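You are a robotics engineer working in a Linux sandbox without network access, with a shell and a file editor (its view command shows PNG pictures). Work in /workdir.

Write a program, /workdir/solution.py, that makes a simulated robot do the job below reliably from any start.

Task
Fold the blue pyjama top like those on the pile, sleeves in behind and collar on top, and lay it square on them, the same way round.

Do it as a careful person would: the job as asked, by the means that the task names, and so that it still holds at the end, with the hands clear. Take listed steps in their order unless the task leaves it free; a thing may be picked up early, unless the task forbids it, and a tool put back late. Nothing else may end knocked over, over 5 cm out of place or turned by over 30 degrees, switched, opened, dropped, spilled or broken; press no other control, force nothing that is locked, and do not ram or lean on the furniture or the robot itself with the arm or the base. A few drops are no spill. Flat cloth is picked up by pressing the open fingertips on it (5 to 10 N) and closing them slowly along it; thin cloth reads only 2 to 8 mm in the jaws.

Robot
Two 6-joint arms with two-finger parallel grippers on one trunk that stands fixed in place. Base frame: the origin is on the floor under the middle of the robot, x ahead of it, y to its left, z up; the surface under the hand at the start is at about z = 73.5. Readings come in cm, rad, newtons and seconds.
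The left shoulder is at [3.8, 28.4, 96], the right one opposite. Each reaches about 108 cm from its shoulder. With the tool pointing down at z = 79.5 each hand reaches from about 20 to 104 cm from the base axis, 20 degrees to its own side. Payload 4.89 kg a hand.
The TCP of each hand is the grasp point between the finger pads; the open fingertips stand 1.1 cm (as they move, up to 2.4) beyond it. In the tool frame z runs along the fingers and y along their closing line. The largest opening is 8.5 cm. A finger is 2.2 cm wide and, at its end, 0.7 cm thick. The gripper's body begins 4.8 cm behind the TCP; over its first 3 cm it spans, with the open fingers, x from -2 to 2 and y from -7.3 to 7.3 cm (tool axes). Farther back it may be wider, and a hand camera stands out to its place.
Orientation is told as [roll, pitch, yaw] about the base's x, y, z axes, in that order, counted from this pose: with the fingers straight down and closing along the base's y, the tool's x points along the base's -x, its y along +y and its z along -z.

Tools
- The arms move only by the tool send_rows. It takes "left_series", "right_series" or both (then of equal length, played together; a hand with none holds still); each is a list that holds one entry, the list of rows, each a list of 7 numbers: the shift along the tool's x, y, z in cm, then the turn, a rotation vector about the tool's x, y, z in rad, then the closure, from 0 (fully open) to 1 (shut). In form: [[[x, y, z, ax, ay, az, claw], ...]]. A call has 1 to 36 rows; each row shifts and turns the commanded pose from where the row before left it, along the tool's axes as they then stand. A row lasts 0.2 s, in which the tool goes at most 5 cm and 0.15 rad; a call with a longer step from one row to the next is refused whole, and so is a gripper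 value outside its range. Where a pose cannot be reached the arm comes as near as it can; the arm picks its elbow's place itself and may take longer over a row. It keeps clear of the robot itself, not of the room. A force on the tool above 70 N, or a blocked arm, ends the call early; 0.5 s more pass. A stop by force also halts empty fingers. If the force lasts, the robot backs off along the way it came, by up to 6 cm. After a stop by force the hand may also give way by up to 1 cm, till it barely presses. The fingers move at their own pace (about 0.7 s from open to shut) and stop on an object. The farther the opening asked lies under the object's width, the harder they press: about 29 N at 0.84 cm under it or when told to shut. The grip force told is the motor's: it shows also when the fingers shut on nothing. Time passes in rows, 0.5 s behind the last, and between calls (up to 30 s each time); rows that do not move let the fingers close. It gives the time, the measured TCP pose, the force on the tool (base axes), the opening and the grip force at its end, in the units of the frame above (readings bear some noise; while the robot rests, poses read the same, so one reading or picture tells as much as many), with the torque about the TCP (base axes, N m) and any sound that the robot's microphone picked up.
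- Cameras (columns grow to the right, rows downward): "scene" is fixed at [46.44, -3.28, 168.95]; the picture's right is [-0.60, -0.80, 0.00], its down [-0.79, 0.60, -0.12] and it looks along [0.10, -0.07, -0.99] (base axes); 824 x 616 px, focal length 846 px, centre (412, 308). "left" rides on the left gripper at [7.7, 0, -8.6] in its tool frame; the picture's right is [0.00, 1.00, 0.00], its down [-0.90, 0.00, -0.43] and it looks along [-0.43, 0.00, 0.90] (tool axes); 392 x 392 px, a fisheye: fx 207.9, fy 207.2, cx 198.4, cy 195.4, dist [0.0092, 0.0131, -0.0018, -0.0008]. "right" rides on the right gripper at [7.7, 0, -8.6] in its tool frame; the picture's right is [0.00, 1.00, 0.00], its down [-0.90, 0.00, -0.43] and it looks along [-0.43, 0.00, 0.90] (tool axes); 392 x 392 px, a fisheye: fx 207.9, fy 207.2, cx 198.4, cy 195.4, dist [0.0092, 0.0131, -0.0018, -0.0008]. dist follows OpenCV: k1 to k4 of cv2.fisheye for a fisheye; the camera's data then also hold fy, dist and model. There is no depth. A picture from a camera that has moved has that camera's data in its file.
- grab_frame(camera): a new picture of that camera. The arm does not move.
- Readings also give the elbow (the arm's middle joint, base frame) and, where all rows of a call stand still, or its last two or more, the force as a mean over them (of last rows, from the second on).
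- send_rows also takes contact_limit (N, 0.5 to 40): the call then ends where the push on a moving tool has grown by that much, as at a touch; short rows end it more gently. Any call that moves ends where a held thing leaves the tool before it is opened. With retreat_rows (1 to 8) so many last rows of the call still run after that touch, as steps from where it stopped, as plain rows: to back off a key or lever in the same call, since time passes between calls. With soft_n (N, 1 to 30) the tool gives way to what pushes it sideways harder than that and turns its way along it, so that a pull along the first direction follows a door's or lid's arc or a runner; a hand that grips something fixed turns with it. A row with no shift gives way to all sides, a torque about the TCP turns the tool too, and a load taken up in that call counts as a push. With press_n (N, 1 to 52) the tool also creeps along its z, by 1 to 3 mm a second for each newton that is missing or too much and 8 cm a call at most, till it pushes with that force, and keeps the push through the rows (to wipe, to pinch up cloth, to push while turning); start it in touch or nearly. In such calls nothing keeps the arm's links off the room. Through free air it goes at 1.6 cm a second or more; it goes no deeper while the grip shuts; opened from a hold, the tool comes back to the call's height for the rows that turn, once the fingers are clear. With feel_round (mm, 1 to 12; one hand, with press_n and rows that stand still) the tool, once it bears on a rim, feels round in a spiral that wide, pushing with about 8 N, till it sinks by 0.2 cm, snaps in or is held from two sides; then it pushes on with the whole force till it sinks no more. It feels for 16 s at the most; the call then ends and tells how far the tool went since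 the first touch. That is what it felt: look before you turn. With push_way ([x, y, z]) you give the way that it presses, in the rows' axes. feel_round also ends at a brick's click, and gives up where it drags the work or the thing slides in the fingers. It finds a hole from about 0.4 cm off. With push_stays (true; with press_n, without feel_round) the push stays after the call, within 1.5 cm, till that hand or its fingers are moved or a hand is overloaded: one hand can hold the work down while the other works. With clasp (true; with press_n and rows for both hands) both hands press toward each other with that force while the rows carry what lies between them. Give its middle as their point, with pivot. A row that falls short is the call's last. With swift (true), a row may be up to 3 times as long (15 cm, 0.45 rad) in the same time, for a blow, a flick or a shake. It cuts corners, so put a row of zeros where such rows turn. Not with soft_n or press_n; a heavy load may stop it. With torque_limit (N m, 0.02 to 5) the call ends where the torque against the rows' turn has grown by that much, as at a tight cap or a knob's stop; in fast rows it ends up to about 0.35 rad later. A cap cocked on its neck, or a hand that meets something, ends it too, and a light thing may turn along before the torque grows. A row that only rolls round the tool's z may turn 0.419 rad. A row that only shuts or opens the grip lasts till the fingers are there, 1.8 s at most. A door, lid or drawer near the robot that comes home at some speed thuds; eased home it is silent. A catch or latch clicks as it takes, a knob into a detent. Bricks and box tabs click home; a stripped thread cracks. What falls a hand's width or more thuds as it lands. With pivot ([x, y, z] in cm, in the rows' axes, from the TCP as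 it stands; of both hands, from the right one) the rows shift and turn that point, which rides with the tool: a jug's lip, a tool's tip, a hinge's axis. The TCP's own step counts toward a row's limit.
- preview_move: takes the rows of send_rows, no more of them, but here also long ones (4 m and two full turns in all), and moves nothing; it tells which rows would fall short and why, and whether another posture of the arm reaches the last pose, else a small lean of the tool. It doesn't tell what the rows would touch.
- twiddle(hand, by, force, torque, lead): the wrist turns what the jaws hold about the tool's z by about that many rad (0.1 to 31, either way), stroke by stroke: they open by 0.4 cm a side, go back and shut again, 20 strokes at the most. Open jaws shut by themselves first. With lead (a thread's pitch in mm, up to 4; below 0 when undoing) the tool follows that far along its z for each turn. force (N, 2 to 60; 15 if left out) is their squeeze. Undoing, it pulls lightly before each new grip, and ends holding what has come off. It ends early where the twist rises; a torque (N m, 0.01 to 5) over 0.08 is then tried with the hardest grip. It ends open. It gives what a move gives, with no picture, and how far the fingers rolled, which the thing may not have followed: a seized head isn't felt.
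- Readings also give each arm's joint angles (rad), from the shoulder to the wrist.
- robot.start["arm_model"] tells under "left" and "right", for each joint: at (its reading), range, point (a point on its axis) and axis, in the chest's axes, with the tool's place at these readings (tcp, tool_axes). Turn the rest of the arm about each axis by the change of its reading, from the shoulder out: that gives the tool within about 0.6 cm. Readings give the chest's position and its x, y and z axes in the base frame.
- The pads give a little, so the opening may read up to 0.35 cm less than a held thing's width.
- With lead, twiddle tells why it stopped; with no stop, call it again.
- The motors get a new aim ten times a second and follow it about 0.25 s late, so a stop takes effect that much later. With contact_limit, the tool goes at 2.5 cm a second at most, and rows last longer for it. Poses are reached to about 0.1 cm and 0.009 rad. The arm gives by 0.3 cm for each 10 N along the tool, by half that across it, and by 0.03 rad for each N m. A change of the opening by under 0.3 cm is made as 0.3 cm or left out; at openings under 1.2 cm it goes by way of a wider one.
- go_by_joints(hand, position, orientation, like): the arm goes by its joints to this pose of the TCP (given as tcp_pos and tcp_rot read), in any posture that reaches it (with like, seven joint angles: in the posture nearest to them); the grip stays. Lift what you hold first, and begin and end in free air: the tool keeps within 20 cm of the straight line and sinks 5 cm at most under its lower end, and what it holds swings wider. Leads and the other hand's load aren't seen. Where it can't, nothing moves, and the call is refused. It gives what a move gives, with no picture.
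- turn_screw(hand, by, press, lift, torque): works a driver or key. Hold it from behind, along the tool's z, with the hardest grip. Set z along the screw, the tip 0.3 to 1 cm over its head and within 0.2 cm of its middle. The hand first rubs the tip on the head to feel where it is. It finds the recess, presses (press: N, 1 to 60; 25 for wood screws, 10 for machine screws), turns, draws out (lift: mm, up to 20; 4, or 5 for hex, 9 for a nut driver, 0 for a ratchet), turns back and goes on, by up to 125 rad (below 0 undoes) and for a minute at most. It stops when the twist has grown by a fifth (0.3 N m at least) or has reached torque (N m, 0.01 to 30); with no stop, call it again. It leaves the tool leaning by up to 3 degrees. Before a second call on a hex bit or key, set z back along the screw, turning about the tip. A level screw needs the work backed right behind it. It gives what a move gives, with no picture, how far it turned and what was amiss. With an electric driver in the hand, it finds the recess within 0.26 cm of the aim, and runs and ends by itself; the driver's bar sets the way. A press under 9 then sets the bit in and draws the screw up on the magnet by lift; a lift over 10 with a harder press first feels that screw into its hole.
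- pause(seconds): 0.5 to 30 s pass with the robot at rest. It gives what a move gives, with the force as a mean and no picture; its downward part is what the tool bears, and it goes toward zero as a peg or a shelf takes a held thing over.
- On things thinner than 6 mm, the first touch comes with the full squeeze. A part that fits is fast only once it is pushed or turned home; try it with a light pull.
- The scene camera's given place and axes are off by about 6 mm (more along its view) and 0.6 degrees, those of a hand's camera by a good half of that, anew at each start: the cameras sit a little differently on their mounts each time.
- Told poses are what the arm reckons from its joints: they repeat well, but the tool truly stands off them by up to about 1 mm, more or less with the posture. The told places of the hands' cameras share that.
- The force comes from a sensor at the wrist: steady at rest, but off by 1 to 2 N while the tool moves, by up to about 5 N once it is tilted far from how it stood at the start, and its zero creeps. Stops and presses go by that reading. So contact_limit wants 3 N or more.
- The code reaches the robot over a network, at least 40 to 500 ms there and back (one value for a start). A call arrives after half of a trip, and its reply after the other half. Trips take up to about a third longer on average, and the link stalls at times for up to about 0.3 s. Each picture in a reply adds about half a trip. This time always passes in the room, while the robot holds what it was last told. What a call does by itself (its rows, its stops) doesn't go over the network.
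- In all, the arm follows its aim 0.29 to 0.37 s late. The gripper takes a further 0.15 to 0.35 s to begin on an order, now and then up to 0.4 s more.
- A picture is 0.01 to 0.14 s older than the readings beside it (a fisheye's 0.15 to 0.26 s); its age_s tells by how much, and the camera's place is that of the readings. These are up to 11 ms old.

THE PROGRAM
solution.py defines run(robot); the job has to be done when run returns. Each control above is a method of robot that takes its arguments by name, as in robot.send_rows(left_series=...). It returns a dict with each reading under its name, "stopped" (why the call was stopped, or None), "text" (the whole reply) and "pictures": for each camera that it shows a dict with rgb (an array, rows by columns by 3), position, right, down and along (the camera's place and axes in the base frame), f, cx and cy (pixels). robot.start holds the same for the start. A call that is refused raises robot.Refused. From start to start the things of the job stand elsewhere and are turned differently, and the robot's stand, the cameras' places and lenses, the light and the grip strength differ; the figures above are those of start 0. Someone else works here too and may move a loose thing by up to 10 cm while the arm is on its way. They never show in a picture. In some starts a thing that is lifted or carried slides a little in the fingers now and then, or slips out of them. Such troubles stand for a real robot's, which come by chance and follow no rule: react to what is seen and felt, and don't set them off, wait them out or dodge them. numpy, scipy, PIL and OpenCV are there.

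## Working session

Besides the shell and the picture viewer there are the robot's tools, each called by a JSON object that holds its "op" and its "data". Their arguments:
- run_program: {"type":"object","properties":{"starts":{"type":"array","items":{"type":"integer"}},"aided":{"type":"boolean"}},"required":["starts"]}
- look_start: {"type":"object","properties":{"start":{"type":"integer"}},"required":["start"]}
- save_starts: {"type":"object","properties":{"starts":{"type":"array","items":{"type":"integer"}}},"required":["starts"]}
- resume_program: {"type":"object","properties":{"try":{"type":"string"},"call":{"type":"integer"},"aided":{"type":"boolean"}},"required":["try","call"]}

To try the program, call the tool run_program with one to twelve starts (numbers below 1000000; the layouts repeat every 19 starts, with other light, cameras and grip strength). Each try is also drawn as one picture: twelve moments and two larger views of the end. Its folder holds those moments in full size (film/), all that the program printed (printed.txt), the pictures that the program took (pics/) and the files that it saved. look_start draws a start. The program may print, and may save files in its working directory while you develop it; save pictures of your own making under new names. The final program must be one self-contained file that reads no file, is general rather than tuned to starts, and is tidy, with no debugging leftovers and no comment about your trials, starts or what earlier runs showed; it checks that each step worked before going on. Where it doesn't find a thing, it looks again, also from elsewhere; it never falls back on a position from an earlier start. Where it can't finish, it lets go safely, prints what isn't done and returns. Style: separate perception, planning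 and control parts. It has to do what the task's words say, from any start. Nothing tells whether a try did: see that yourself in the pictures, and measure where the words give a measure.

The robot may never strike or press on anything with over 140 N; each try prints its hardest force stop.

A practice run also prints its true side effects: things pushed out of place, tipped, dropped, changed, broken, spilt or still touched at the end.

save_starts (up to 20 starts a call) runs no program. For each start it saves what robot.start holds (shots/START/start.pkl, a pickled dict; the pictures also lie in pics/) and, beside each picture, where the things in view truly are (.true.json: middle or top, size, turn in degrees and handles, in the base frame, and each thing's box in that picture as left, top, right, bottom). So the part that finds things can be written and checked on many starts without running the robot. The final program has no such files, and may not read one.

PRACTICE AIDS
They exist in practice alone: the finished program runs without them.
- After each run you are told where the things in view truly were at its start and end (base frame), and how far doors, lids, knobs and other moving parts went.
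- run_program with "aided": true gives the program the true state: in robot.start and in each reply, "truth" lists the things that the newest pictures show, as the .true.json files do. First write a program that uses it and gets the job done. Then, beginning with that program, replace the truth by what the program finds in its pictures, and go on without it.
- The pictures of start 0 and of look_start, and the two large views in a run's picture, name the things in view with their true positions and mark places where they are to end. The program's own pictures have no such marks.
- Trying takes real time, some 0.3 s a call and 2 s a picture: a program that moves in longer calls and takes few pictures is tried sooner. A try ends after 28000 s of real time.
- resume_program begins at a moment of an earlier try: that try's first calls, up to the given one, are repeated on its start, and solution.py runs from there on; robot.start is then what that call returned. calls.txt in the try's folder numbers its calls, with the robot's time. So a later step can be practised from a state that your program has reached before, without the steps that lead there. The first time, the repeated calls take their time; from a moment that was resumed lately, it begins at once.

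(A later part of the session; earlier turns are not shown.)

```bash
cd /workdir/dev; cat b_see.py
```

```text
# --------------------------------------------------------------------------- perception

CELL = 0.2
GRID_ORIGIN = np.array([6.0, -124.0])
GRID_SHAPE = (570, 880)
GRID = np.moveaxis(np.indices(GRID_SHAPE), 0, -1) * CELL + GRID_ORIGIN


def to_cells(xy):
    return (np.asarray(xy, float)[..., :2] - GRID_ORIGIN) / CELL


def to_xy(cells):
    return np.asarray(cells, float) * CELL + GRID_ORIGIN


def area(mask):
    return float(mask.sum()) * CELL ** 2


def grown(mask, by):
    size = 2 * int(round(abs(by) / CELL)) + 1
    operation = cv2.dilate if by > 0 else cv2.erode
    return operation(mask.astype(np.uint8), cv2.getStructuringElement(cv2.MORPH_ELLIPSE, (size, size))) > 0


def opened(mask, radius):
    return grown(grown(mask, -radius), radius)


def filled(polygon):
    mask = np.zeros(GRID_SHAPE, np.uint8)
    cv2.fillPoly(mask, [np.round(to_cells(polygon)[:, ::-1] * 16).astype(np.int32)], 1, shift=4)
    return mask > 0


def blobs(mask, least):
    """The connected parts of at least `least` square cm, the largest first."""
    count, labels, stats, _ = cv2.connectedComponentsWithStats(mask.astype(np.uint8))
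    order = 1 + np.argsort(-stats[1:count, cv2.CC_STAT_AREA])
    return [labels == i for i in order if stats[i, cv2.CC_STAT_AREA] * CELL ** 2 >= least]


def bounding_box(points):
    return cv2.boxPoints(cv2.minAreaRect(points.astype(np.float32))).astype(float)


def extents(points, stations, axis):
    """How far the points reach on the other axis, at each station along this one."""
    slices = [points[np.abs(points[:, axis] - station) < 0.3, 1 - axis] for station in stations]
    return np.array([(s.min(), s.max()) if len(s) else (0.0, 0.0) for s in slices])


class TopView:
    """A picture redrawn as seen from straight above, true to scale at the height z, with the table a neutral grey."""

    GREY = 160.0

    def __init__(self, camera, z, jaws_open=True):
        self.camera, self.z = camera, z
        uv = camera.project(np.dstack([GRID, np.full(GRID_SHAPE, z)])).astype(np.float32)
        u, v = uv[..., 0], uv[..., 1]
        height, width = camera.rgb.shape[:2]
        off_u, off_v = np.moveaxis((uv - camera.centre) / camera.focal, -1, 0)
        clear_of_fingers = (off_v < 0.13) | (jaws_open & (np.abs(off_u) < 0.28) & (off_v < 0.55))
        self.seen = (u > 1) & (v > 1) & (u < width - 2) & (v < height - 2)
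        self.seen &= (np.hypot(off_u, off_v) < 1.03) & clear_of_fingers
        self.image = cv2.remap(camera.rgb, u, v, cv2.INTER_CUBIC).astype(np.float32)
        self._find_cloth(0.12, 0.06)
        self.around = grown(self.cloth, 9) & ~grown(self.cloth, 3) & self.seen
        if self.around.any():
            self.image *= self.GREY / np.maximum(np.median(self.image[self.around], axis=0), 20)
            self._find_cloth(0.30, 0.19)

    def _find_cloth(self, over_red, over_green):
        r, g, b = np.moveaxis(cv2.GaussianBlur(self.image, (0, 0), 0.8), -1, 0)
        self.light = (r + g + b) / 3
        self.blue = self.seen & (b - r > over_red * (b + r) + 4) & (b - g > over_green * (b + g))
        cloth = opened(self.blue, 0.2)
        creases = grown(grown(cloth, 1.0), -1.0) & (self.light < 0.4 * self.GREY)
        self.cloth = ndimage.binary_fill_holes(cloth | creases)

    def shapes(self, within=True):
        return [Shape(mask, self) for mask in blobs(self.cloth & within, 90)]

    def surface(self):
        """The bare table round the cloth in view, and whatever is paler than that."""
        logs = np.log(cv2.GaussianBlur(self.image, (0, 0), 2.5).clip(0) + 4)
        tint = logs - logs.mean(-1, keepdims=True)
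        slope = np.sqrt(sum((d ** 2).sum(-1) for d in np.gradient(logs, CELL, axis=(0, 1))))
        usable = self.seen & self.around.any()
        even = opened(usable & (slope < 0.07) & (np.linalg.norm(tint, axis=-1) < 0.11), 1.0)
        bare = max(blobs(even, 100) or [even], key=lambda part: (part & self.around).sum())
        paleness = (tint[..., 2] - tint[..., 0]) * (usable & (self.light > 0.6 * self.GREY) & ~grown(self.cloth, 2))
        return bare, ndimage.binary_propagation(opened(paleness > 0.16, 1.0), mask=opened(paleness > 0.1, 0.6))


class Shape:
    """The outline of a piece of cloth, and the print that shows on it."""

    def __init__(self, mask, view):
        self.mask, self.area, self.z = mask, area(mask), view.z
        self.points = GRID[mask]
        self.centre = self.points.mean(0)
        contours = cv2.findContours(mask.astype(np.uint8), cv2.RETR_EXTERNAL, cv2.CHAIN_APPROX_NONE)[0]
        self.outline = to_xy(max(contours, key=len)[:, 0, ::-1])
        self.whole = not (grown(mask, 0.6) & ~view.seen).any()
        printed = grown(mask, -0.6) & ~view.blue & (view.light > 1.15 * np.median(view.light[mask]))
        self.marks = [GRID[part] for part in blobs(printed, 0.6)]

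    def mark_places(self):
        return np.array([mark.mean(0) for mark in self.marks])

    def print_area(self):
        return sum(len(mark) for mark in self.marks) * CELL ** 2

    def covers(self, xy):
        cells = np.moveaxis(to_cells(xy), -1, 0)
        return ndimage.map_coordinates(self.mask.astype(np.uint8), cells, order=0) > 0

    def farthest(self, way):
        return self.outline[np.argmax(self.outline @ way)]

    def edge(self, start, way):
        """The last point of the cloth on the line from `start` along `way`."""
        line = start + np.arange(0, 45, CELL / 2)[:, None] * way
        inside = np.flatnonzero(self.covers(line))
        if not len(inside):
            raise Spoilt("the cloth does not lie where its edge should be")
        return line[inside[-1]]

    def sleeve_tip(self, frame, side):
        """The outermost point on that side of the upper half, in the frame's own measures."""
        local = frame.of(self.outline)
        upper = local[local[:, 0] > 0.55 * local[:, 0].max()]
        return upper[np.argmax(upper @ [0.3, side])]

    def corners(self):
        """The outward corners, each with the ways along its two sides."""
        line = ndimage.gaussian_filter1d(self.outline, 1.5, axis=0, mode="wrap")
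        if cv2.contourArea(line.astype(np.float32), True) < 0:
            line = line[::-1]
        back, on = line - np.roll(line, 9, axis=0), np.roll(line, -9, axis=0) - line
        turn = wrap(np.arctan2(on[:, 1], on[:, 0]) - np.arctan2(back[:, 1], back[:, 0]))
        peaks = np.flatnonzero((turn > 0.6) & (turn == ndimage.maximum_filter1d(turn, 13, mode="wrap")))
        return [(line[i], unit(line[(i + 22) % len(line)] - line[i]), unit(line[i - 22] - line[i])) for i in peaks]


class Garment:
    """A top's axes and measures, flat or folded. The origin is the middle of its lower edge."""

    def __init__(self, shape, up, straight):
        """`straight` tells how far up from the lower edge its two sides run parallel."""
        self.shape, self.frame = shape, Frame(shape.centre, up)
        stations = np.arange(2.5, straight, 1.0)
        for _ in range(3):
            self.frame = Frame(self.frame.at(np.percentile(self.frame.of(shape.points)[:, 0], 1.0)), self.frame.up)
            slope, offset = np.polyfit(stations, self.sides(stations).mean(1), 1)
            self.frame = Frame(self.frame.at(0.0, offset), self.frame.up + slope * self.frame.across)
        self.width = float(np.median(np.ptp(self.sides(stations), axis=1)))
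        columns = extents(self.frame.of(shape.points), np.linspace(-0.33, 0.33, 9) * self.width, 1)
        self.frame = Frame(self.frame.at(np.median(columns[:, 0])), self.frame.up)
        self.length = float(self.frame.of(shape.points)[:, 0].max())

    def sides(self, stations):
        """Where its right and its left edge lie at each station."""
        return extents(self.frame.of(self.shape.points), stations, 0)

    def flatness(self):
        """How much of the flat pattern it shares, from 0 to 1."""
        pattern = filled(self.frame.at(PATTERN[:, 0] + self.length - TOP_LENGTH, PATTERN[:, 1]))
        return area(pattern & self.shape.mask) / area(pattern | self.shape.mask)

    def face_up(self):
        return len(self.shape.marks) >= (4 if self.length > 0.85 * TOP_LENGTH else 6)

    def sleeves_out(self):
        return all(side * self.shape.sleeve_tip(self.frame, side)[1] > PATTERN[:, 1].max() - 2.0 for side in (1, -1))


class Table:
    """The edges of the table and the ground plans of the things on it."""

    def __init__(self, cameras):
        bare = np.any([TopView(camera, TABLE_Z).surface()[0] for camera in cameras], axis=0)
        if area(bare) < 2500:
            raise Missed("the table was not found")
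        self.near, self.far = self._limits(bare, 0, 90)
        self.right, self.left = self._limits(bare, 1, 65)
        views = [view for view in (TopView(camera, TABLE_Z + 2.5) for camera in cameras) if view.cloth.any()]
        remoteness = [np.where(view.seen, np.linalg.norm(GRID - view.camera.pos[:2], axis=-1), 1e3) for view in views]
        pale = np.choose(np.argmin(remoteness, axis=0), [view.surface()[1] for view in views])
        self.things = [self._ground_plan(part) for part in blobs(pale & self.top(-2.0) & ~bare, 60)]

    @staticmethod
    def _limits(bare, axis, percent):
        lines = [np.flatnonzero(line) for line in (bare.T if axis == 0 else bare)]
        ends = np.array([(line[0], line[-1]) for line in lines if len(line) > 100]) * CELL + GRID_ORIGIN[axis]
        return float(np.percentile(ends[:, 0], 35)) - 1.0, float(np.percentile(ends[:, 1], percent)) + 1.0

    def _ground_plan(self, part):
        """The rectangle round a thing, along those of its sides that lie well inside the table."""
        down, right = np.gradient(ndimage.gaussian_filter(ndimage.binary_fill_holes(part).astype(float), 5))
        frame = Frame((0, 0), direction(np.angle(((down + 1j * right)[self.top(-6.0)] ** 4).sum()) / 4))
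        low, high = np.percentile(frame.of(GRID[part]), (0.1, 99.9), axis=0) + [[-0.5], [0.5]]
        return Frame(frame.at(low[0], (low[1] + high[1]) / 2), frame.up).rectangle(*(high - low))

    def top(self, margin):
        low, high = np.array([self.near, self.right]) - margin, np.array([self.far, self.left]) + margin
        return ((GRID > low) & (GRID < high)).all(-1)


class Pile:
    """The pile of folded tops: its size, and its axes with the origin in the middle and `up` toward the collars."""

    ROUNDING = 0.75     # the rounded, shaded rim that does not show from above

    def __init__(self, shape, top):
        self.top, self.shape = top, shape
        outline = Garment(shape, collar_way(shape), 16.0)
        self.length, self.width = outline.length + 2 * self.ROUNDING, outline.width + 2 * self.ROUNDING
        self.centre = outline.frame.at(outline.length / 2 + 0.3)
        self.frame = Frame(self.centre, outline.frame.up)
        self.plan = Frame(self.frame.at(-self.length / 2), self.frame.up).rectangle(self.length, self.width)
        self.block = Block(self.plan, top - 1.5)

    def hidden(self, view):
        """The part of a top view that the pile takes up."""
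        top = view.camera.on_plane(view.camera.project(np.column_stack([self.plan, np.full(4, self.top)])), view.z)
        return grown(filled(hull(np.vstack([self.plan, top[:, :2]]))), 1.2)

    def overhang(self, shape):
        """How far the shape reaches out over any of the pile's edges."""
        return float(self.block.beside(shape.outline).max())


class Packet(Garment):
    """The folded top, with the places of its print by which it can be found again on the pile."""

    def __init__(self, shape, up):
        super().__init__(shape, up, 16.0)
        self.marks = self.frame.of(shape.mark_places()) if shape.marks else np.zeros((0, 2))

    def faults(self, pile):
        """What keeps it from being a neat match of those on the pile."""
        if len(self.marks) < 5 or self.shape.print_area() < 0.8 * pile.shape.print_area():
            return ["its front is not all on top"]
        along, across = self.frame.of(self.shape.outline).T
        checks = {"it is not as long as the others": abs(self.length - pile.length - 0.9) > 2.2,
                  "it is not as wide as the others": abs(self.width - pile.width) > 2.1,
                  "something sticks out": max(np.abs(across).max() - self.width / 2, -along.min()) > 1.5,
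                  "its collar is not in the middle": abs(self.marks[1:, 1].mean()) > 2.0}
        return [fault for fault, found in checks.items() if found]

    def found_in(self, shape, near):
        """Its frame now, from the whole print in that shape whose moon lies nearest to `near`, or None."""
        places = shape.mark_places()
        moons = [place for place, mark in zip(places, shape.marks) if len(mark) > 0.6 * len(self.shape.marks[0])]
        stars = self.marks[1:] - self.marks[0]
        for moon in sorted(moons, key=lambda place: distance(place, near)):
            gaps = [np.linalg.norm(Frame(moon, direction(angle)).at(*stars.T)[:, None] - places, axis=-1)
                    for angle in np.arange(72) * np.pi / 36]
            best = min(gaps, key=lambda gap: np.minimum(gap.min(1), 2.5).sum())
            matched = best.min(1) < 1.8
            if matched.sum() >= 4:
                own = np.vstack([self.marks[0], self.marks[1:][matched]])
                seen = np.vstack([moon, places[best.argmin(1)][matched]])
                turn = np.angle(np.vdot((own - own.mean(0)) @ (1, 1j), (seen - seen.mean(0)) @ (1, 1j)))
                return Frame(Frame(seen.mean(0), direction(turn)).at(*-own.mean(0)), direction(turn))
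        return None

    def miss(self, frame, goal):
        """How far, at the most, its edges lie from where they should."""
        here, there = (goal.of(axes.rectangle(self.length, self.width)) for axes in (frame, goal))
        return float(np.abs(here - there).max())


def collar_way(shape):
    """The side of a folded top on which the stars leave the moon open."""
    moon = np.array(cv2.minEnclosingCircle(shape.marks[0].astype(np.float32))[0])
    box = bounding_box(shape.outline)
    sides = [unit(side) for side in box - np.roll(box, 1, axis=0)]
    return max(sides, key=lambda side: side @ (moon - shape.mark_places()[1:].mean(0)))


def squareness(shape):
    return shape.area / cv2.contourArea(bounding_box(shape.outline).astype(np.float32))


def looks_folded(shape):
    return shape.whole and len(shape.marks) >= 4 and squareness(shape) > 0.8 and 250 < shape.area < 650


def triangulate(cameras, shapes, z):
    """From views of one print out of several sides and heights: the camera's errors and the print's height."""
    first = shapes[0].mark_places()
    pixels = []
    for camera, shape in zip(cameras, shapes):
        places = shape.mark_places()
        places = places[np.linalg.norm(first[:, None] - places, axis=-1).argmin(1)]
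        pixels.append(camera.project(np.column_stack([places, np.full(len(places), z)])))
    likely = np.array([0.25, 0.25, 0.25, 0.006, 0.006, 0.006, 0.02])

    def misfit(guess):
        places = np.array([Camera(c.data, guess[:7] * likely).on_plane(p, guess[7])[:, :2] for c, p in zip(cameras, pixels)])
        return np.r_[(places - np.median(places, axis=0)).ravel() / 0.05, guess[:7]]

    best = optimize.least_squares(misfit, np.r_[np.zeros(7), z], loss="soft_l1").x
    return best[:7] * likely, float(best[7])


def loose_corners(shape):
    """Places beside the corners of crumpled cloth where both fingertips bear on it.

    Each is given as (corner, spot, closing way, worth). Cuffs and hem corners lie far out and carry no print.
    """
    bulk = opened(shape.mask, 4.5)
    out = ndimage.distance_transform_edt(~bulk) * CELL if bulk.any() else np.full(GRID_SHAPE, 5.0)
    found = []
    for corner, on, back in shape.corners():
        options = []
        for way, inward in ((on, perp(on)), (back, -perp(back))):
            spot = corner + 3.1 * way + 1.3 * inward
            fingers = spot + np.outer([-1.6, 1.6], way)
            free = np.minimum(out[tuple(np.round(to_cells(fingers)).astype(int).T)], 5.0)
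            printed = any(np.linalg.norm(mark - spot, axis=1).min() < 4.0 for mark in shape.marks)
            options.append((corner, spot, way, float(np.where(shape.covers(fingers), free, -3.0).mean()) - 8.0 * printed))
        found.append(max(options, key=lambda option: option[3]))
    return found


def outermost_pairs(shape, last_held):
    """Pairs of loose corners, those that lie far apart and far out first, but not the pair last held."""
    def worth(pair):
        again = all(any(distance(corner[0], place) < 8.0 for corner in pair) for place in last_held)
        return distance(pair[0][0], pair[1][0]) + pair[0][3] + pair[1][3] - 40.0 * (again and len(last_held) == 2)

    pairs = itertools.combinations(loose_corners(shape), 2)
    return sorted((pair for pair in pairs if distance(pair[0][1], pair[1][1]) > 12.0), key=worth, reverse=True)


def find_hem(shape, expected=None):
    """The frame at the straight, square end of the body and its two corners (left first), or None."""
    best, found = 0.86, None
    for angle in np.arange(36) * np.pi / 18:
        up = direction(angle)
        left, right = (shape.farthest(side * perp(up) - up) for side in (1, -1))
        width = distance(left, right)
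        if not BODY_WIDTH - 5 < width < BODY_WIDTH + 3:
            continue
        frame = Frame((left + right) / 2, -perp(left - right))
        along, across = frame.of(shape.points).T
        inside = ((along > 0) & (along < 12) & (np.abs(across) < width / 2)).sum() * CELL ** 2
        outside = (along < 12).sum() * CELL ** 2 - inside
        score = inside / (12 * width + outside)
        if expected is not None and frame.up @ expected > 0.85:
            score += 0.08
        if score > best:
            best, found = score, (frame, left, right)
    return found


def followed(frame, before, now, side):
    """The frame, moved as the top's edge on that side has moved from one outline to the next."""
    stations, (old, new) = np.arange(6.0, 22.0), (frame.of(shape.points) for shape in (before, now))
    shifts = (extents(new, stations, 0) - extents(old, stations, 0))[:, (side + 1) // 2]
    slope, offset = np.polyfit(stations, shifts, 1)
    return Frame(frame.at(new[:, 0].max() - old[:, 0].max(), offset), frame.up + slope * frame.across)


def has_moved(shape, view, spot):
    """Whether a fresh view shows other cloth round `spot` than the shape had there."""
    ring = spot + 4.5 * np.array([direction(a) for a in np.arange(12) * np.pi / 6])
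    window = filled(ring) & view.seen
    return area(window & opened(view.cloth ^ shape.mask, 0.6)) > 0.3 * area(window)
```

```bash
cd /workdir/dev; cat c_plan.py
```

```text
# --------------------------------------------------------------------------- planning

class Grip:
    """A pinch: the fingers stand `opening` apart round `spot` and close along `closing`.

    The hand follows by `sweep` while they close, so that the finger ahead can stay where it is.
    """

    def __init__(self, spot, closing, opening=3.2, sweep=0.0, lean=UPRIGHT, height=0.0):
        self.spot, self.closing = np.array(spot[:2], float), unit(closing)
        self.opening, self.sweep, self.lean, self.height = opening, sweep, np.array(lean, float), height
        self.held = self.spot + self.closing * sweep

    def twisted(self, angle):
        return Grip(self.spot, direction(heading(self.closing) + angle), self.opening, self.sweep, self.lean, self.height)

    def way_point(self):
        return self.held, TOUCH_Z + 0.2 + self.height, 0.0, self.lean


class Stroke:
    """A grip and the way points after it: (xy, z, turn since the pinch, the lean that suits the cloth best)."""

    def __init__(self, grip, way):
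        self.grip, self.way = grip, way


def shortage(room):
    """A cost that is nil with 3 cm of room or more, and steep with none."""
    return 0.04 * excess(3.0 - room) ** 2 + 30.0 * excess(0.5 - room)


class Room:
    """Checks poses against the arms' reach, each other and the furniture, and picks hands and leans."""

    LEANS = np.array([[0.0, 0.0]] + [r * direction(a) for r, n in ((0.25, 8), (0.5, 12), (0.75, 12))
                                     for a in np.arange(n) * 2 * np.pi / n])
    TILTS = np.array([0.0, 0.15, -0.15, 0.3, -0.3, 0.45, -0.45, 0.6, -0.6])
    TRUNK = Block(Frame((-20, 0), (1, 0)).rectangle(37, 42), 80.0)

    def __init__(self, start):
        self.arms = {hand: ArmModel(start, hand) for hand in HANDS}
        self.table, self.things, self.surroundings, self.pile = None, [], [], None

    def furnish(self, table):
        """Takes note of the things on the table, and keeps off what may stand behind it and beside its far half."""
        self.table = table
        self.things = [Block(polygon, TABLE_Z + 4.8) for polygon in table.things]
        behind = Frame((table.far + 1, 0), (1, 0)).rectangle(50, 400)
        beside = Frame((table.near + 35, table.left + 52), (1, 0)).rectangle(100, 100)
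        self.surroundings = [Block(behind, 300.0), Block(beside, TABLE_Z + 40)]

    def _free(self, hand, poses):
        room, tails, heads = links = self.arms[hand].links(poses)
        points = tails[:, :, None] + (heads - tails)[:, :, None] * np.linspace(0, 1, 5)[:, None]
        over_table = np.delete(points[..., 2].min(2) - TABLE_Z - ArmModel.RADII, ArmModel.FINGERS, axis=1)
        room = np.minimum(room, over_table.min(1) - 1.0)
        for block in [self.TRUNK] + self.things + self.surroundings + ([self.pile.block] if self.pile else []):
            room = np.minimum(room, (block.gap(points).min(2) - ArmModel.RADII).min(1))
        return room, links

    def margin(self, paths):
        """The least room, in cm, along both hands' lists of poses; below 0 the move cannot be made."""
        rows = densify(paths, step=4.0, turn=0.25)
        (a, one), (b, two) = (self._free(hand, rows[hand]) for hand in HANDS)
        return float(min(a.min(), b.min(), link_gap(one, two).min() - 2.5))

    def fits(self, hand, wish):
        return self._free(hand, wish)[0][0] > 0.5

    def eased(self, hand, wish):
        """The pose itself, or the one with the nearest lean that leaves the arm room."""
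        poses = np.array([wish] + [changed(wish, lean=lean) for lean in self.LEANS])
        return poses[np.argmin(((poses - wish) ** 2).sum(1) + shortage(self._free(hand, poses)[0]))]

    def viewpoint(self, hand, spot, height, yaw=0.0, slant=0.0):
        """A pose within reach from which the hand's camera looks down on `spot`, or at it from one side."""
        base = self.arms[hand].base[:2]
        out = spot + 0.12 * height * direction(yaw) - base
        lean = min(0.4, excess(np.linalg.norm(out) - 74.0) / 35)
        place = base + unit(out) * np.clip(np.linalg.norm(out), 34.0, 74.0 + 22 * lean)
        aside = perp(unit(out))
        return self.eased(hand, pose(place + height * np.sin(slant) * aside, TABLE_Z + height * np.cos(slant), yaw,
                                     slant * aside - lean * unit(out), JAW))

    def _options(self, hand, grip, point, yaw, pinching):
        """The poses that may serve at one way point, with their costs and the arm's links."""
        xy, z, turn, wish = point
        leans = np.vstack([wish, self.LEANS])
        if pinching:
            leans = np.outer(self.TILTS, perp(grip.closing)) + np.clip(wish @ grip.closing, -0.1, 0.1) * grip.closing
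        poses = np.array([pose(xy, z, yaw + turn, lean, pinching * (grip.opening + 2 * grip.sweep)) for lean in leans])
        if z < TABLE_Z + 11:
            slant = np.linalg.norm(leans, axis=1)
            poses[:, :2] += TIP * np.sinc(slant / np.pi)[:, None] * leans
            poses[:, 2] -= TIP * (1 - np.cos(slant)) - 0.9 * np.sin(slant)
        room, links = self._free(hand, poses)
        cost = ((leans - wish) ** 2).sum(1) + shortage(room)
        best = np.argsort(cost)[:16]
        return poses[best], cost[best], [part[best] for part in links]

    def _cheapest(self, options):
        """The best leans along the way, given both hands' options at each way point, by dynamic programming."""
        total, trails, before = None, None, None
        for (lp, lc, ll), (rp, rc, rl) in zip(options["left"], options["right"]):
            i, j = np.indices((len(lp), len(rp))).reshape(2, -1)
            cost = lc[i] + rc[j] + shortage(link_gap([a[i] for a in ll], [a[j] for a in rl]) - 2.5)
            leans = np.hstack([lp[i, 4:6], rp[j, 4:6]])
            if total is None:
                total, trails = cost, [[pair] for pair in zip(lp[i], rp[j])]
            else:
                steps = total + 0.5 * ((leans[:, None] - before) ** 2).sum(-1)
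                total = cost + steps.min(1)
                trails = [trails[k] + [pair] for k, pair in zip(steps.argmin(1), zip(lp[i], rp[j]))]
            before = leans
        trail = trails[int(total.argmin())]
        return float(total.min()), {hand: [pair[k] for pair in trail] for k, hand in enumerate(HANDS)}

    def _choices(self, hand, stroke, twists):
        """The few cheapest ways for one hand to do a stroke, each as (grip, options at the way points)."""
        found = []
        for twist in twists:
            grip = stroke.grip.twisted(twist)
            for yaw in heading(grip.closing) + np.pi * (np.arange(-2, 2) + 0.5):
                way = [self._options(hand, grip, point, yaw, i == 0)
                       for i, point in enumerate([grip.way_point()] + stroke.way)]
                found.append((sum(options[1][0] for options in way) + abs(twist), grip, way))
        found.sort(key=lambda choice: choice[0])
        return [choice[1:] for choice in found[:1 + min(len(twists), 3)] if choice[0] < 30]

    def _best(self, strokes, twists):
        count = 1 + len(strokes[0].way)
        idle = {hand: [(PARKED[hand][None], np.zeros(1), self.arms[hand].links(PARKED[hand]))] * count for hand in HANDS}
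        best, plan = np.inf, None
        for order in itertools.permutations(HANDS, len(strokes)):
            for choice in itertools.product(*(self._choices(hand, stroke, twists) for hand, stroke in zip(order, strokes))):
                cost, paths = self._cheapest({**idle, **{hand: way for hand, (_, way) in zip(order, choice)}})
                cost += 0.01 * sum(abs(path[0][3]) for path in paths.values())
                cost += sum(distance(grip.closing, stroke.grip.closing) for (grip, _), stroke in zip(choice, strokes))
                if cost < best and self.margin({hand: path[:1] + path for hand, path in paths.items()}) > 0:
                    best, plan = cost, {hand: (grip, paths[hand]) for hand, (grip, _) in zip(order, choice)}
        print("PLAN twists %d cost %.2f" % (len(twists), best) + ("/%.1f" % max(min(distance(g.closing, s.grip.closing) for s in strokes) for g, _ in plan.values()) if plan and len(twists) > 1 else ""))  #DEV
        return best, plan

    def assign(self, strokes):
        """Returns {hand: (grip, poses)} for one or two strokes at once, or None; cramped grips are turned."""
        found = self._best(strokes, [0.0])
        if found[0] > 6.0:
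            found = min(found, self._best(strokes, [0.0, 0.45, -0.45, 0.9, -0.9]), key=lambda f: f[0])
        return found[1]

    def strain(self, points):
        """For each hand, a rough cost of working at these points, too near to its shoulder or too far."""
        spans = np.array([np.linalg.norm(points - self.arms[hand].base[:2], axis=-1) for hand in HANDS])
        return 0.04 * excess(33.0 - spans) ** 2 + 0.025 * excess(spans - 81.0) ** 2 + 0.1 * excess(spans - 86.0) ** 2

    def crowding(self, points, wish):
        """A cost for cloth at these points coming nearer than `wish` to the things on the table."""
        return sum(excess(wish - block.beside(points).min()) ** 2 for block in self.things)

    def unfitness(self, frame, pairs, clearance=5.0):
        """A cost for the top lying flat in this frame, with both hands at work at each pair of its places."""
        cloth = frame.at(*rim(PATTERN).T)
        strain = self.strain(frame.at(*np.moveaxis(np.array(pairs, float), -1, 0)))
        return (np.minimum(strain[0, :, 0] + strain[1, :, 1], strain[0, :, 1] + strain[1, :, 0]).sum()
                + 2.0 * self.crowding(cloth, 0.3) + 0.03 * self.crowding(cloth, 4.5)
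                + 0.5 * excess(clearance - self.pile.block.beside(cloth).min()) ** 2
                + excess(max(self.table.near + 0.5, 23.0) - cloth[:, 0].min()) ** 2
                + excess(cloth[:, 1].max() + 1.0 - self.table.left) ** 2)


def beside(site, aside):
    return Frame(site.at(0.0, -aside), site.up)


def landings(room, site):
    """Where the top may first be laid flat: to the right of the site, so that a sleeve has room to roll out."""
    frames = [beside(site, aside) for aside in (12.0, 9.0)]
    return [frame for frame in frames if room.pile.block.beside(frame.at(*rim(PATTERN).T)).min() > 0] + [beside(site, 6.5)]


def choose_site(room):
    """The frame in which the top is to lie while it is folded: clear of all else and within both hands' reach."""
    left, right, hem = [(3, 14), (32, 22)], [(3, -14), (32, -22)], [(2, 13), (2, -13)]
    folds = [left, right, [(40, 7.5), (40, -7.5)], [(1, 7.5), (1, -7.5)]]

    def cost(site):
        return (room.unfitness(site, folds) + room.unfitness(beside(site, 12.0), [left, hem, [(33, 20), (33, -20)]], 0.0)
                + 0.4 * room.crowding(site.at(41.0, np.array([7.5, -7.5])), 3.5)
                + 0.004 * excess(46.0 - abs(site.at(10.0)[1] - room.pile.centre[1])) ** 2
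                + 0.03 * excess(room.table.near + 6.0 - site.origin[0]) ** 2 + 4.0 * (heading(site.up) + 0.05) ** 2)

    return min((Frame((room.table.near + back, y), direction(angle)) for angle in (-0.3, -0.2, -0.1, 0.0, 0.1)
                for back in np.arange(-3.0, 15.0) for y in np.arange(-30.0, 15.0, 2.0)), key=cost)


def stages(room, site, up):
    """Frames to lay a top in whose collar points along `up`: landing and site, or a stage on the turn toward them."""
    turn = wrap(heading(site.up) - heading(up))
    if abs(turn) < 1.7:
        yield from landings(room, site) + [site]
    middles = [site.at(22.0) + (x, y) for x in (-4, 0, 4) for y in range(-12, 25, 4)]
    for part in (1.55, 1.2) if abs(turn) > 1.7 else (abs(turn) / 2,):
        ups = [direction(heading(up) + way * part) for way in (1, -1) if way * turn > 0 or abs(turn) > 2.8]
        frames = [Frame(middle - 22.0 * way, way) for middle in middles for way in ups]
        yield min(frames, key=lambda frame: room.unfitness(frame, [[(2, 13), (2, -13)], [(44, 13), (44, -13)]]))


def laying(grips, frame, first, last, drop, widths, squared=False):
    """Strokes that hang the cloth up between two grips at one station and lay it down toward another.

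    The first grip ends on the frame's left; `widths` are the hands' distances as it hangs and as it is laid. With
    `squared` the fingers are turned to close along the way; else they turn with the line between them.
    """
    start, end, across = frame.at(first), frame.at(last), frame.across
    way, middle, between = unit(end - start), (grips[0].held + grips[1].held) / 2, grips[0].held - grips[1].held
    swing = wrap(heading(across) - heading(between))
    strokes = []
    for grip, side in zip(grips, (1, -1)):
        hung, out = np.outer(widths, side * across / 2)
        half = side * direction(heading(between) + swing / 2) * (np.linalg.norm(between) + widths[0]) / 4
        turn = wrap(2 * (heading(way) - heading(grip.closing))) / 2 if squared else swing
        lean = way * (0.0 if squared else 0.3)
        strokes.append(Stroke(grip, [
            (grip.held + 0.15 * (start - middle), TOUCH_Z + 8, 0.0, grip.lean),
            ((middle + start) / 2 + half, TOUCH_Z + 0.7 * drop, turn / 2, UPRIGHT),
            (start - 2 * way + hung, TOUCH_Z + drop + 3, turn, UPRIGHT),
            (start + 3 * way + out, TOUCH_Z + drop - 3, turn, UPRIGHT),
            ((start + end) / 2 + out, TOUCH_Z + 0.42 * drop, turn, 0.6 * lean),
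            (end - 5 * way + out, TOUCH_Z + 2.8, turn, lean),
            (end + out, TOUCH_Z + 0.8, turn, lean)]))
    return strokes


def loose_grip(shape, corner):
    """A grip at a loose corner, with the wrist leaning off the heap."""
    _, spot, closing, _ = corner
    return Grip(spot, closing, opening=3.6, lean=0.25 * perp(closing) * np.sign(perp(closing) @ (spot - shape.centre)))


def edge_grip(edge, inward, depth, opening=3.2, height=0.0):
    """A grip whose inner finger stays `depth` from the edge, while the outer one brings the edge up to it."""
    return Grip(edge + (depth - opening / 2) * inward, inward, opening, opening / 2, -0.09 * inward, height)


def heap_stretch(shape, pair, site, shift):
    """Strokes that hang a heap up by a pair of its corners and lay it down away from the robot."""
    grips = sorted((loose_grip(shape, corner) for corner in pair), key=lambda grip: -grip.spot @ site.across)
    apart = distance(grips[0].held, grips[1].held)
    return laying(grips, site, 2 + shift, 35 + shift, 33, (np.clip(apart, 20.0, 36.0), 41.0), squared=True)


def hem_lift(hem, turn_over, frame):
    """Strokes that hang the top up by the corners of its hem and lay it down in the frame, shoulders first."""
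    axes, left, right = hem
    grips = [Grip(corner + 0.9 * axes.up - side * 1.7 * axes.across, axes.up) for corner, side in ((left, 1), (right, -1))]
    return laying(grips[::-1] if turn_over else grips, frame, 42, 1.9, 40, (26.5, 26.5))


def fetch(grip, site):
    """A stroke that lifts the top clear of what it lies on and lays it down across the site."""
    start, end = site.at(20.0, -14.0), site.at(20.0, 18.0)
    return Stroke(grip, [(grip.held, TOUCH_Z + 15, 0.0, UPRIGHT), (0.7 * grip.held + 0.3 * start, TOUCH_Z + 42, 0.0, UPRIGHT),
                         (start, TOUCH_Z + 40, 0.0, UPRIGHT), (end, TOUCH_Z + 2, 0.0, UPRIGHT)])


def arc(start, end, heights, lean, arch, count, drift=UPRIGHT):
    """Way points of a fold: over an arch, as high as that share of its half span, while the wrist leans ahead."""
    rise = max(arch * distance(start, end) / 2, 2.5)
    return [((start + end) / 2 + (start - end) / 2 * np.cos(np.pi * u) + drift * min(1.0, 2 * u),
             TOUCH_Z + np.interp(u, (0, 1), heights) + rise * np.sin(np.pi * u), 0.0, unit(end - start) * lean * u)
            for u in np.arange(1, count + 1) / count]


def side_stations(table, shape, frame, side):
    """Where one side is taken: near the hem, but over the table, and at the tip of the sleeve."""
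    return [max(3.0, table.near + 3.5 - frame.origin[0]), shape.sleeve_tip(frame, side)[0] + 0.3]


def side_grips(shape, frame, side, stations):
    return [edge_grip(shape.edge(frame.at(station), side * frame.across), -side * frame.across, 2.5) for station in stations]


def side_draw(top, side, stations, frame):
    """Strokes that draw the flat top by one side into the frame, which rolls the other sleeve out from under it."""
    strokes = []
    for grip in side_grips(top.shape, top.frame, side, stations):
        end = frame.at(*top.frame.of(grip.held))
        strokes.append(Stroke(grip, [(0.8 * grip.held + 0.2 * end, TOUCH_Z + 1.5, 0.0, grip.lean),
                                     (end, TOUCH_Z + 0.9, 0.0, 3 * grip.lean)]))
    return strokes


def side_fold(shape, frame, side, width, stations):
    """Strokes that turn one side in, at these stations, so that it ends half of `width` from the middle line."""
    bulges = (0.5, 0.1) if side > 0 else (-0.3, -0.5)   # how far the fold ends beyond its line, at hem and sleeve
    strokes = []
    for grip in side_grips(shape, frame, side, stations):
        along, across = frame.of(grip.held)
        line = width / 2 - np.interp(along, (3, 32), bulges)
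        strokes.append(Stroke(grip, arc(grip.held, frame.at(along, side * 2 * line - across), (0.3, 0.9), 0.6, 0.8, 4)))
    return strokes


def collar_fold(room, strip, length):
    """Strokes that bring the shoulders over the hem and leave a packet of that length.

    The fingers stand farther in where a thing is close behind the shoulders. Where the hem lies near the robot or
    the table's edge, the lifted shoulders first draw the strip away from there.
    """
    frame, strokes = strip.frame, []
    drawn = excess(max(room.table.near + 6.3, 31.8) - frame.at(strip.length - TOP_LENGTH)[0])
    edges = np.array([strip.shape.edge(frame.at(strip.length / 2, side * (strip.width / 2 - 2.0)), frame.up)
                      for side in (1, -1)])
    inset = min(np.arange(0.0, 2.6, 0.5), key=lambda by: room.crowding(edges - by * frame.up, 1.5))
    for side, edge in zip((1, -1), edges):
        grip = edge_grip(edge, -frame.up, 5.0 + inset, 4.1, height=0.2)
        along, across = frame.of(grip.held)
        start, end = frame.at(np.array([along, 2 * (strip.length - length) - along - 2.6]) + drawn, across)
        lift = [(place, TOUCH_Z + 10, 0.0, UPRIGHT) for place in (grip.held, start)]
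        strokes.append(Stroke(grip, lift + arc(start, end, (0.5, 1.8), 0.7, 0.6, 6, 0.4 * side * frame.across)[1:]))
    print("INSET", inset, "drawn %.1f" % drawn)  #DEV
    return strokes


def corner_grip(frame, corner, middle, height):
    """A grip across a corner of a folded top."""
    return Grip(frame.at(*corner), frame.at(middle) - frame.at(*corner), opening=4.5, height=height)


def nudges(packet, frame, goal, pile):
    """Short pulls on the pile, each taking one corner of the packet to its place, the most helpful first."""
    options = []
    for corner in itertools.product((1.6, packet.length - 5.5), np.array([1, -1]) * (packet.width / 2 - 2.0)):
        grip = corner_grip(frame, corner, packet.length / 2, pile.top - TABLE_Z + 0.3)
        gathered = grip.spot - 1.4 * grip.closing
        pull = goal.at(*corner) - gathered
        pull -= excess(pull @ grip.closing) * grip.closing
        turn = pull @ perp(-grip.closing) / 12.0
        up, z = direction(heading(frame.up) + turn), TOUCH_Z + grip.height + 1.0
        miss = packet.miss(Frame(Frame(gathered + pull, up).at(*np.negative(corner)), up), goal)
        options.append((miss, Stroke(grip, [(grip.spot, z + 0.5, 0.0, UPRIGHT),
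                                            (grip.spot + pull - 0.1 * grip.closing, z, turn, UPRIGHT)])))
    print("NUDGE", [(round(m, 1), frame.of(s.grip.spot), goal.of(s.way[-1][0]) - goal.of(s.grip.spot)) for m, s in options])  #DEV
    return [[stroke] for miss, stroke in sorted(options, key=lambda option: option[0]) if miss < packet.miss(frame, goal)]


class Tow:
    """Ways to draw a folded top by a corner of its fold from the table onto the pile.

    It follows the hand like a trailer, the more closely the higher the corner is held.
    """

    GATHER = np.array([0.9, 0.0])   # how far the fingers stop short, for what the pinch has drawn together
    RAISED = 10.5                   # how high over the pile the corner is held, so that the packet does not push it

    def __init__(self, room, packet, goal):
        self.room, self.packet, self.goal = room, packet, goal
        self.corner = np.array([1.6, 2.0 - packet.width / 2])
        self.lever = heading(self.corner - (0.8 * packet.length, 0.19 * packet.width))
        self.first, self.last = (heading(frame.up) + self.lever for frame in (packet.frame, goal))

    def _track(self, veer, lead_in, lead_out, straight, trim=0.0):
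        """The hand's places, heights and ways along a Bezier curve and a line, and the packet's headings."""
        pile, last = self.room.pile, direction(self.last + trim)
        start, end = self.packet.frame.at(*self.corner), self.goal.at(*self.corner + self.GATHER)
        knots = [start, start + lead_in * direction(self.first + veer), end - (straight + lead_out) * last, end - straight * last]
        u = np.linspace(0, 1, 41)[:, None]
        curve = np.vstack([np.hstack([(1 - u) ** 3, 3 * u * (1 - u) ** 2, 3 * u ** 2 * (1 - u), u ** 3]) @ knots, end])
        run = np.r_[0, np.cumsum(np.linalg.norm(np.diff(curve, axis=0), axis=1))]
        to_go = np.linspace(run[-1], 0, int(run[-1]) + 2)
        places = np.column_stack([np.interp(run[-1] - to_go, run, column) for column in curve.T])
        raised = np.maximum(np.interp(pile.block.beside(places), (4, 12), (1, 0)), np.interp(to_go, (42, 52), (1, 0)))
        heights = np.interp(raised, (0, 1), (TOUCH_Z + 1.5, pile.top + TIP + self.RAISED))
        heights = np.minimum(heights, pile.top + TIP + 1.2 + 0.62 * to_go)
        ways, headings = np.arctan2(*np.gradient(places, axis=0).T[::-1]), [self.first]
        for way, bar in zip(ways[1:], np.interp((heights - TOUCH_Z) ** 2, (0, 215), (21.0, 8.0))):
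            headings.append(headings[-1] + np.sin(way - headings[-1]) / bar)
        return places, heights, ways, np.array(headings)

    def _trimmed(self, shape):
        """The track with its last line turned by as much as the packet would lag at the end."""
        return self._track(*shape, trim=wrap(self.last - self._track(*shape)[3][-1]))

    def _cost(self, places, heights, ways, headings):
        """Sharp turns buckle the packet; it should run straight as it climbs the pile, and touch nothing else."""
        room, packet = self.room, self.packet
        outline = rim(Frame((0, 0), (1, 0)).rectangle(packet.length, packet.width), 3) - self.corner
        up = direction(headings - self.lever).T[:, None]
        cloth = places[:, None] + outline[:, :1] * up + outline[:, 1:] * up[..., ::-1] * (-1, 1)
        skew = np.abs(wrap(ways - headings))
        early = room.pile.block.beside(cloth[heights < TOUCH_Z + 6].reshape(-1, 2)).min(initial=9.0)
        span = np.linalg.norm(places - room.arms["right"].base[:2], axis=1)
        return (2.0 * (excess(skew - 0.85) ** 2).sum() + 0.05 * (skew ** 2).sum() + 4.0 * (skew[-30:] ** 2).sum()
                + 0.02 * (excess(span - 86.0) ** 2 + excess(33.0 - span) ** 2).sum()
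                + room.crowding(cloth, 1.0) + 0.3 * excess(1.5 - early) ** 2
                + excess(cloth[..., 0].max() + 2.0 - room.table.far) ** 2 + 0.01 * len(places))

    def climbs(self):
        """The best few strokes."""
        shapes = itertools.product((0.0, -0.3, -0.6, -0.9, -1.2), (12, 22, 34, 46), (8, 14, 22, 32), (20, 26, 32, 40))
        grip = corner_grip(self.packet.frame, self.corner, self.packet.length / 2, 0.3)
        for track in sorted(map(self._trimmed, shapes), key=lambda track: self._cost(*track))[:12]:
            places, heights, _, headings = track
            print("TOW cost %.2f n %d" % (self._cost(*track), len(places)), np.degrees(wrap(headings[::-1][0:56:7] - self.last)), "lever %.1f" % np.degrees(wrap(self.lever + np.pi)), "trim %.1f" % np.degrees(wrap(track[2][-1] - self.last)))  #DEV
            self.dev = track; pickle.dump((track, self.first, self.last, self.lever, self.room.pile.plan), open("tow.pkl", "wb"))  #DEV
            picks = np.linspace(0, len(places) - 1, len(places) // 6 + 2).astype(int)[1:]
            yield [Stroke(grip, [(places[i], heights[i], headings[i] - self.first, 0.6 * direction(headings[i])) for i in picks])]
```

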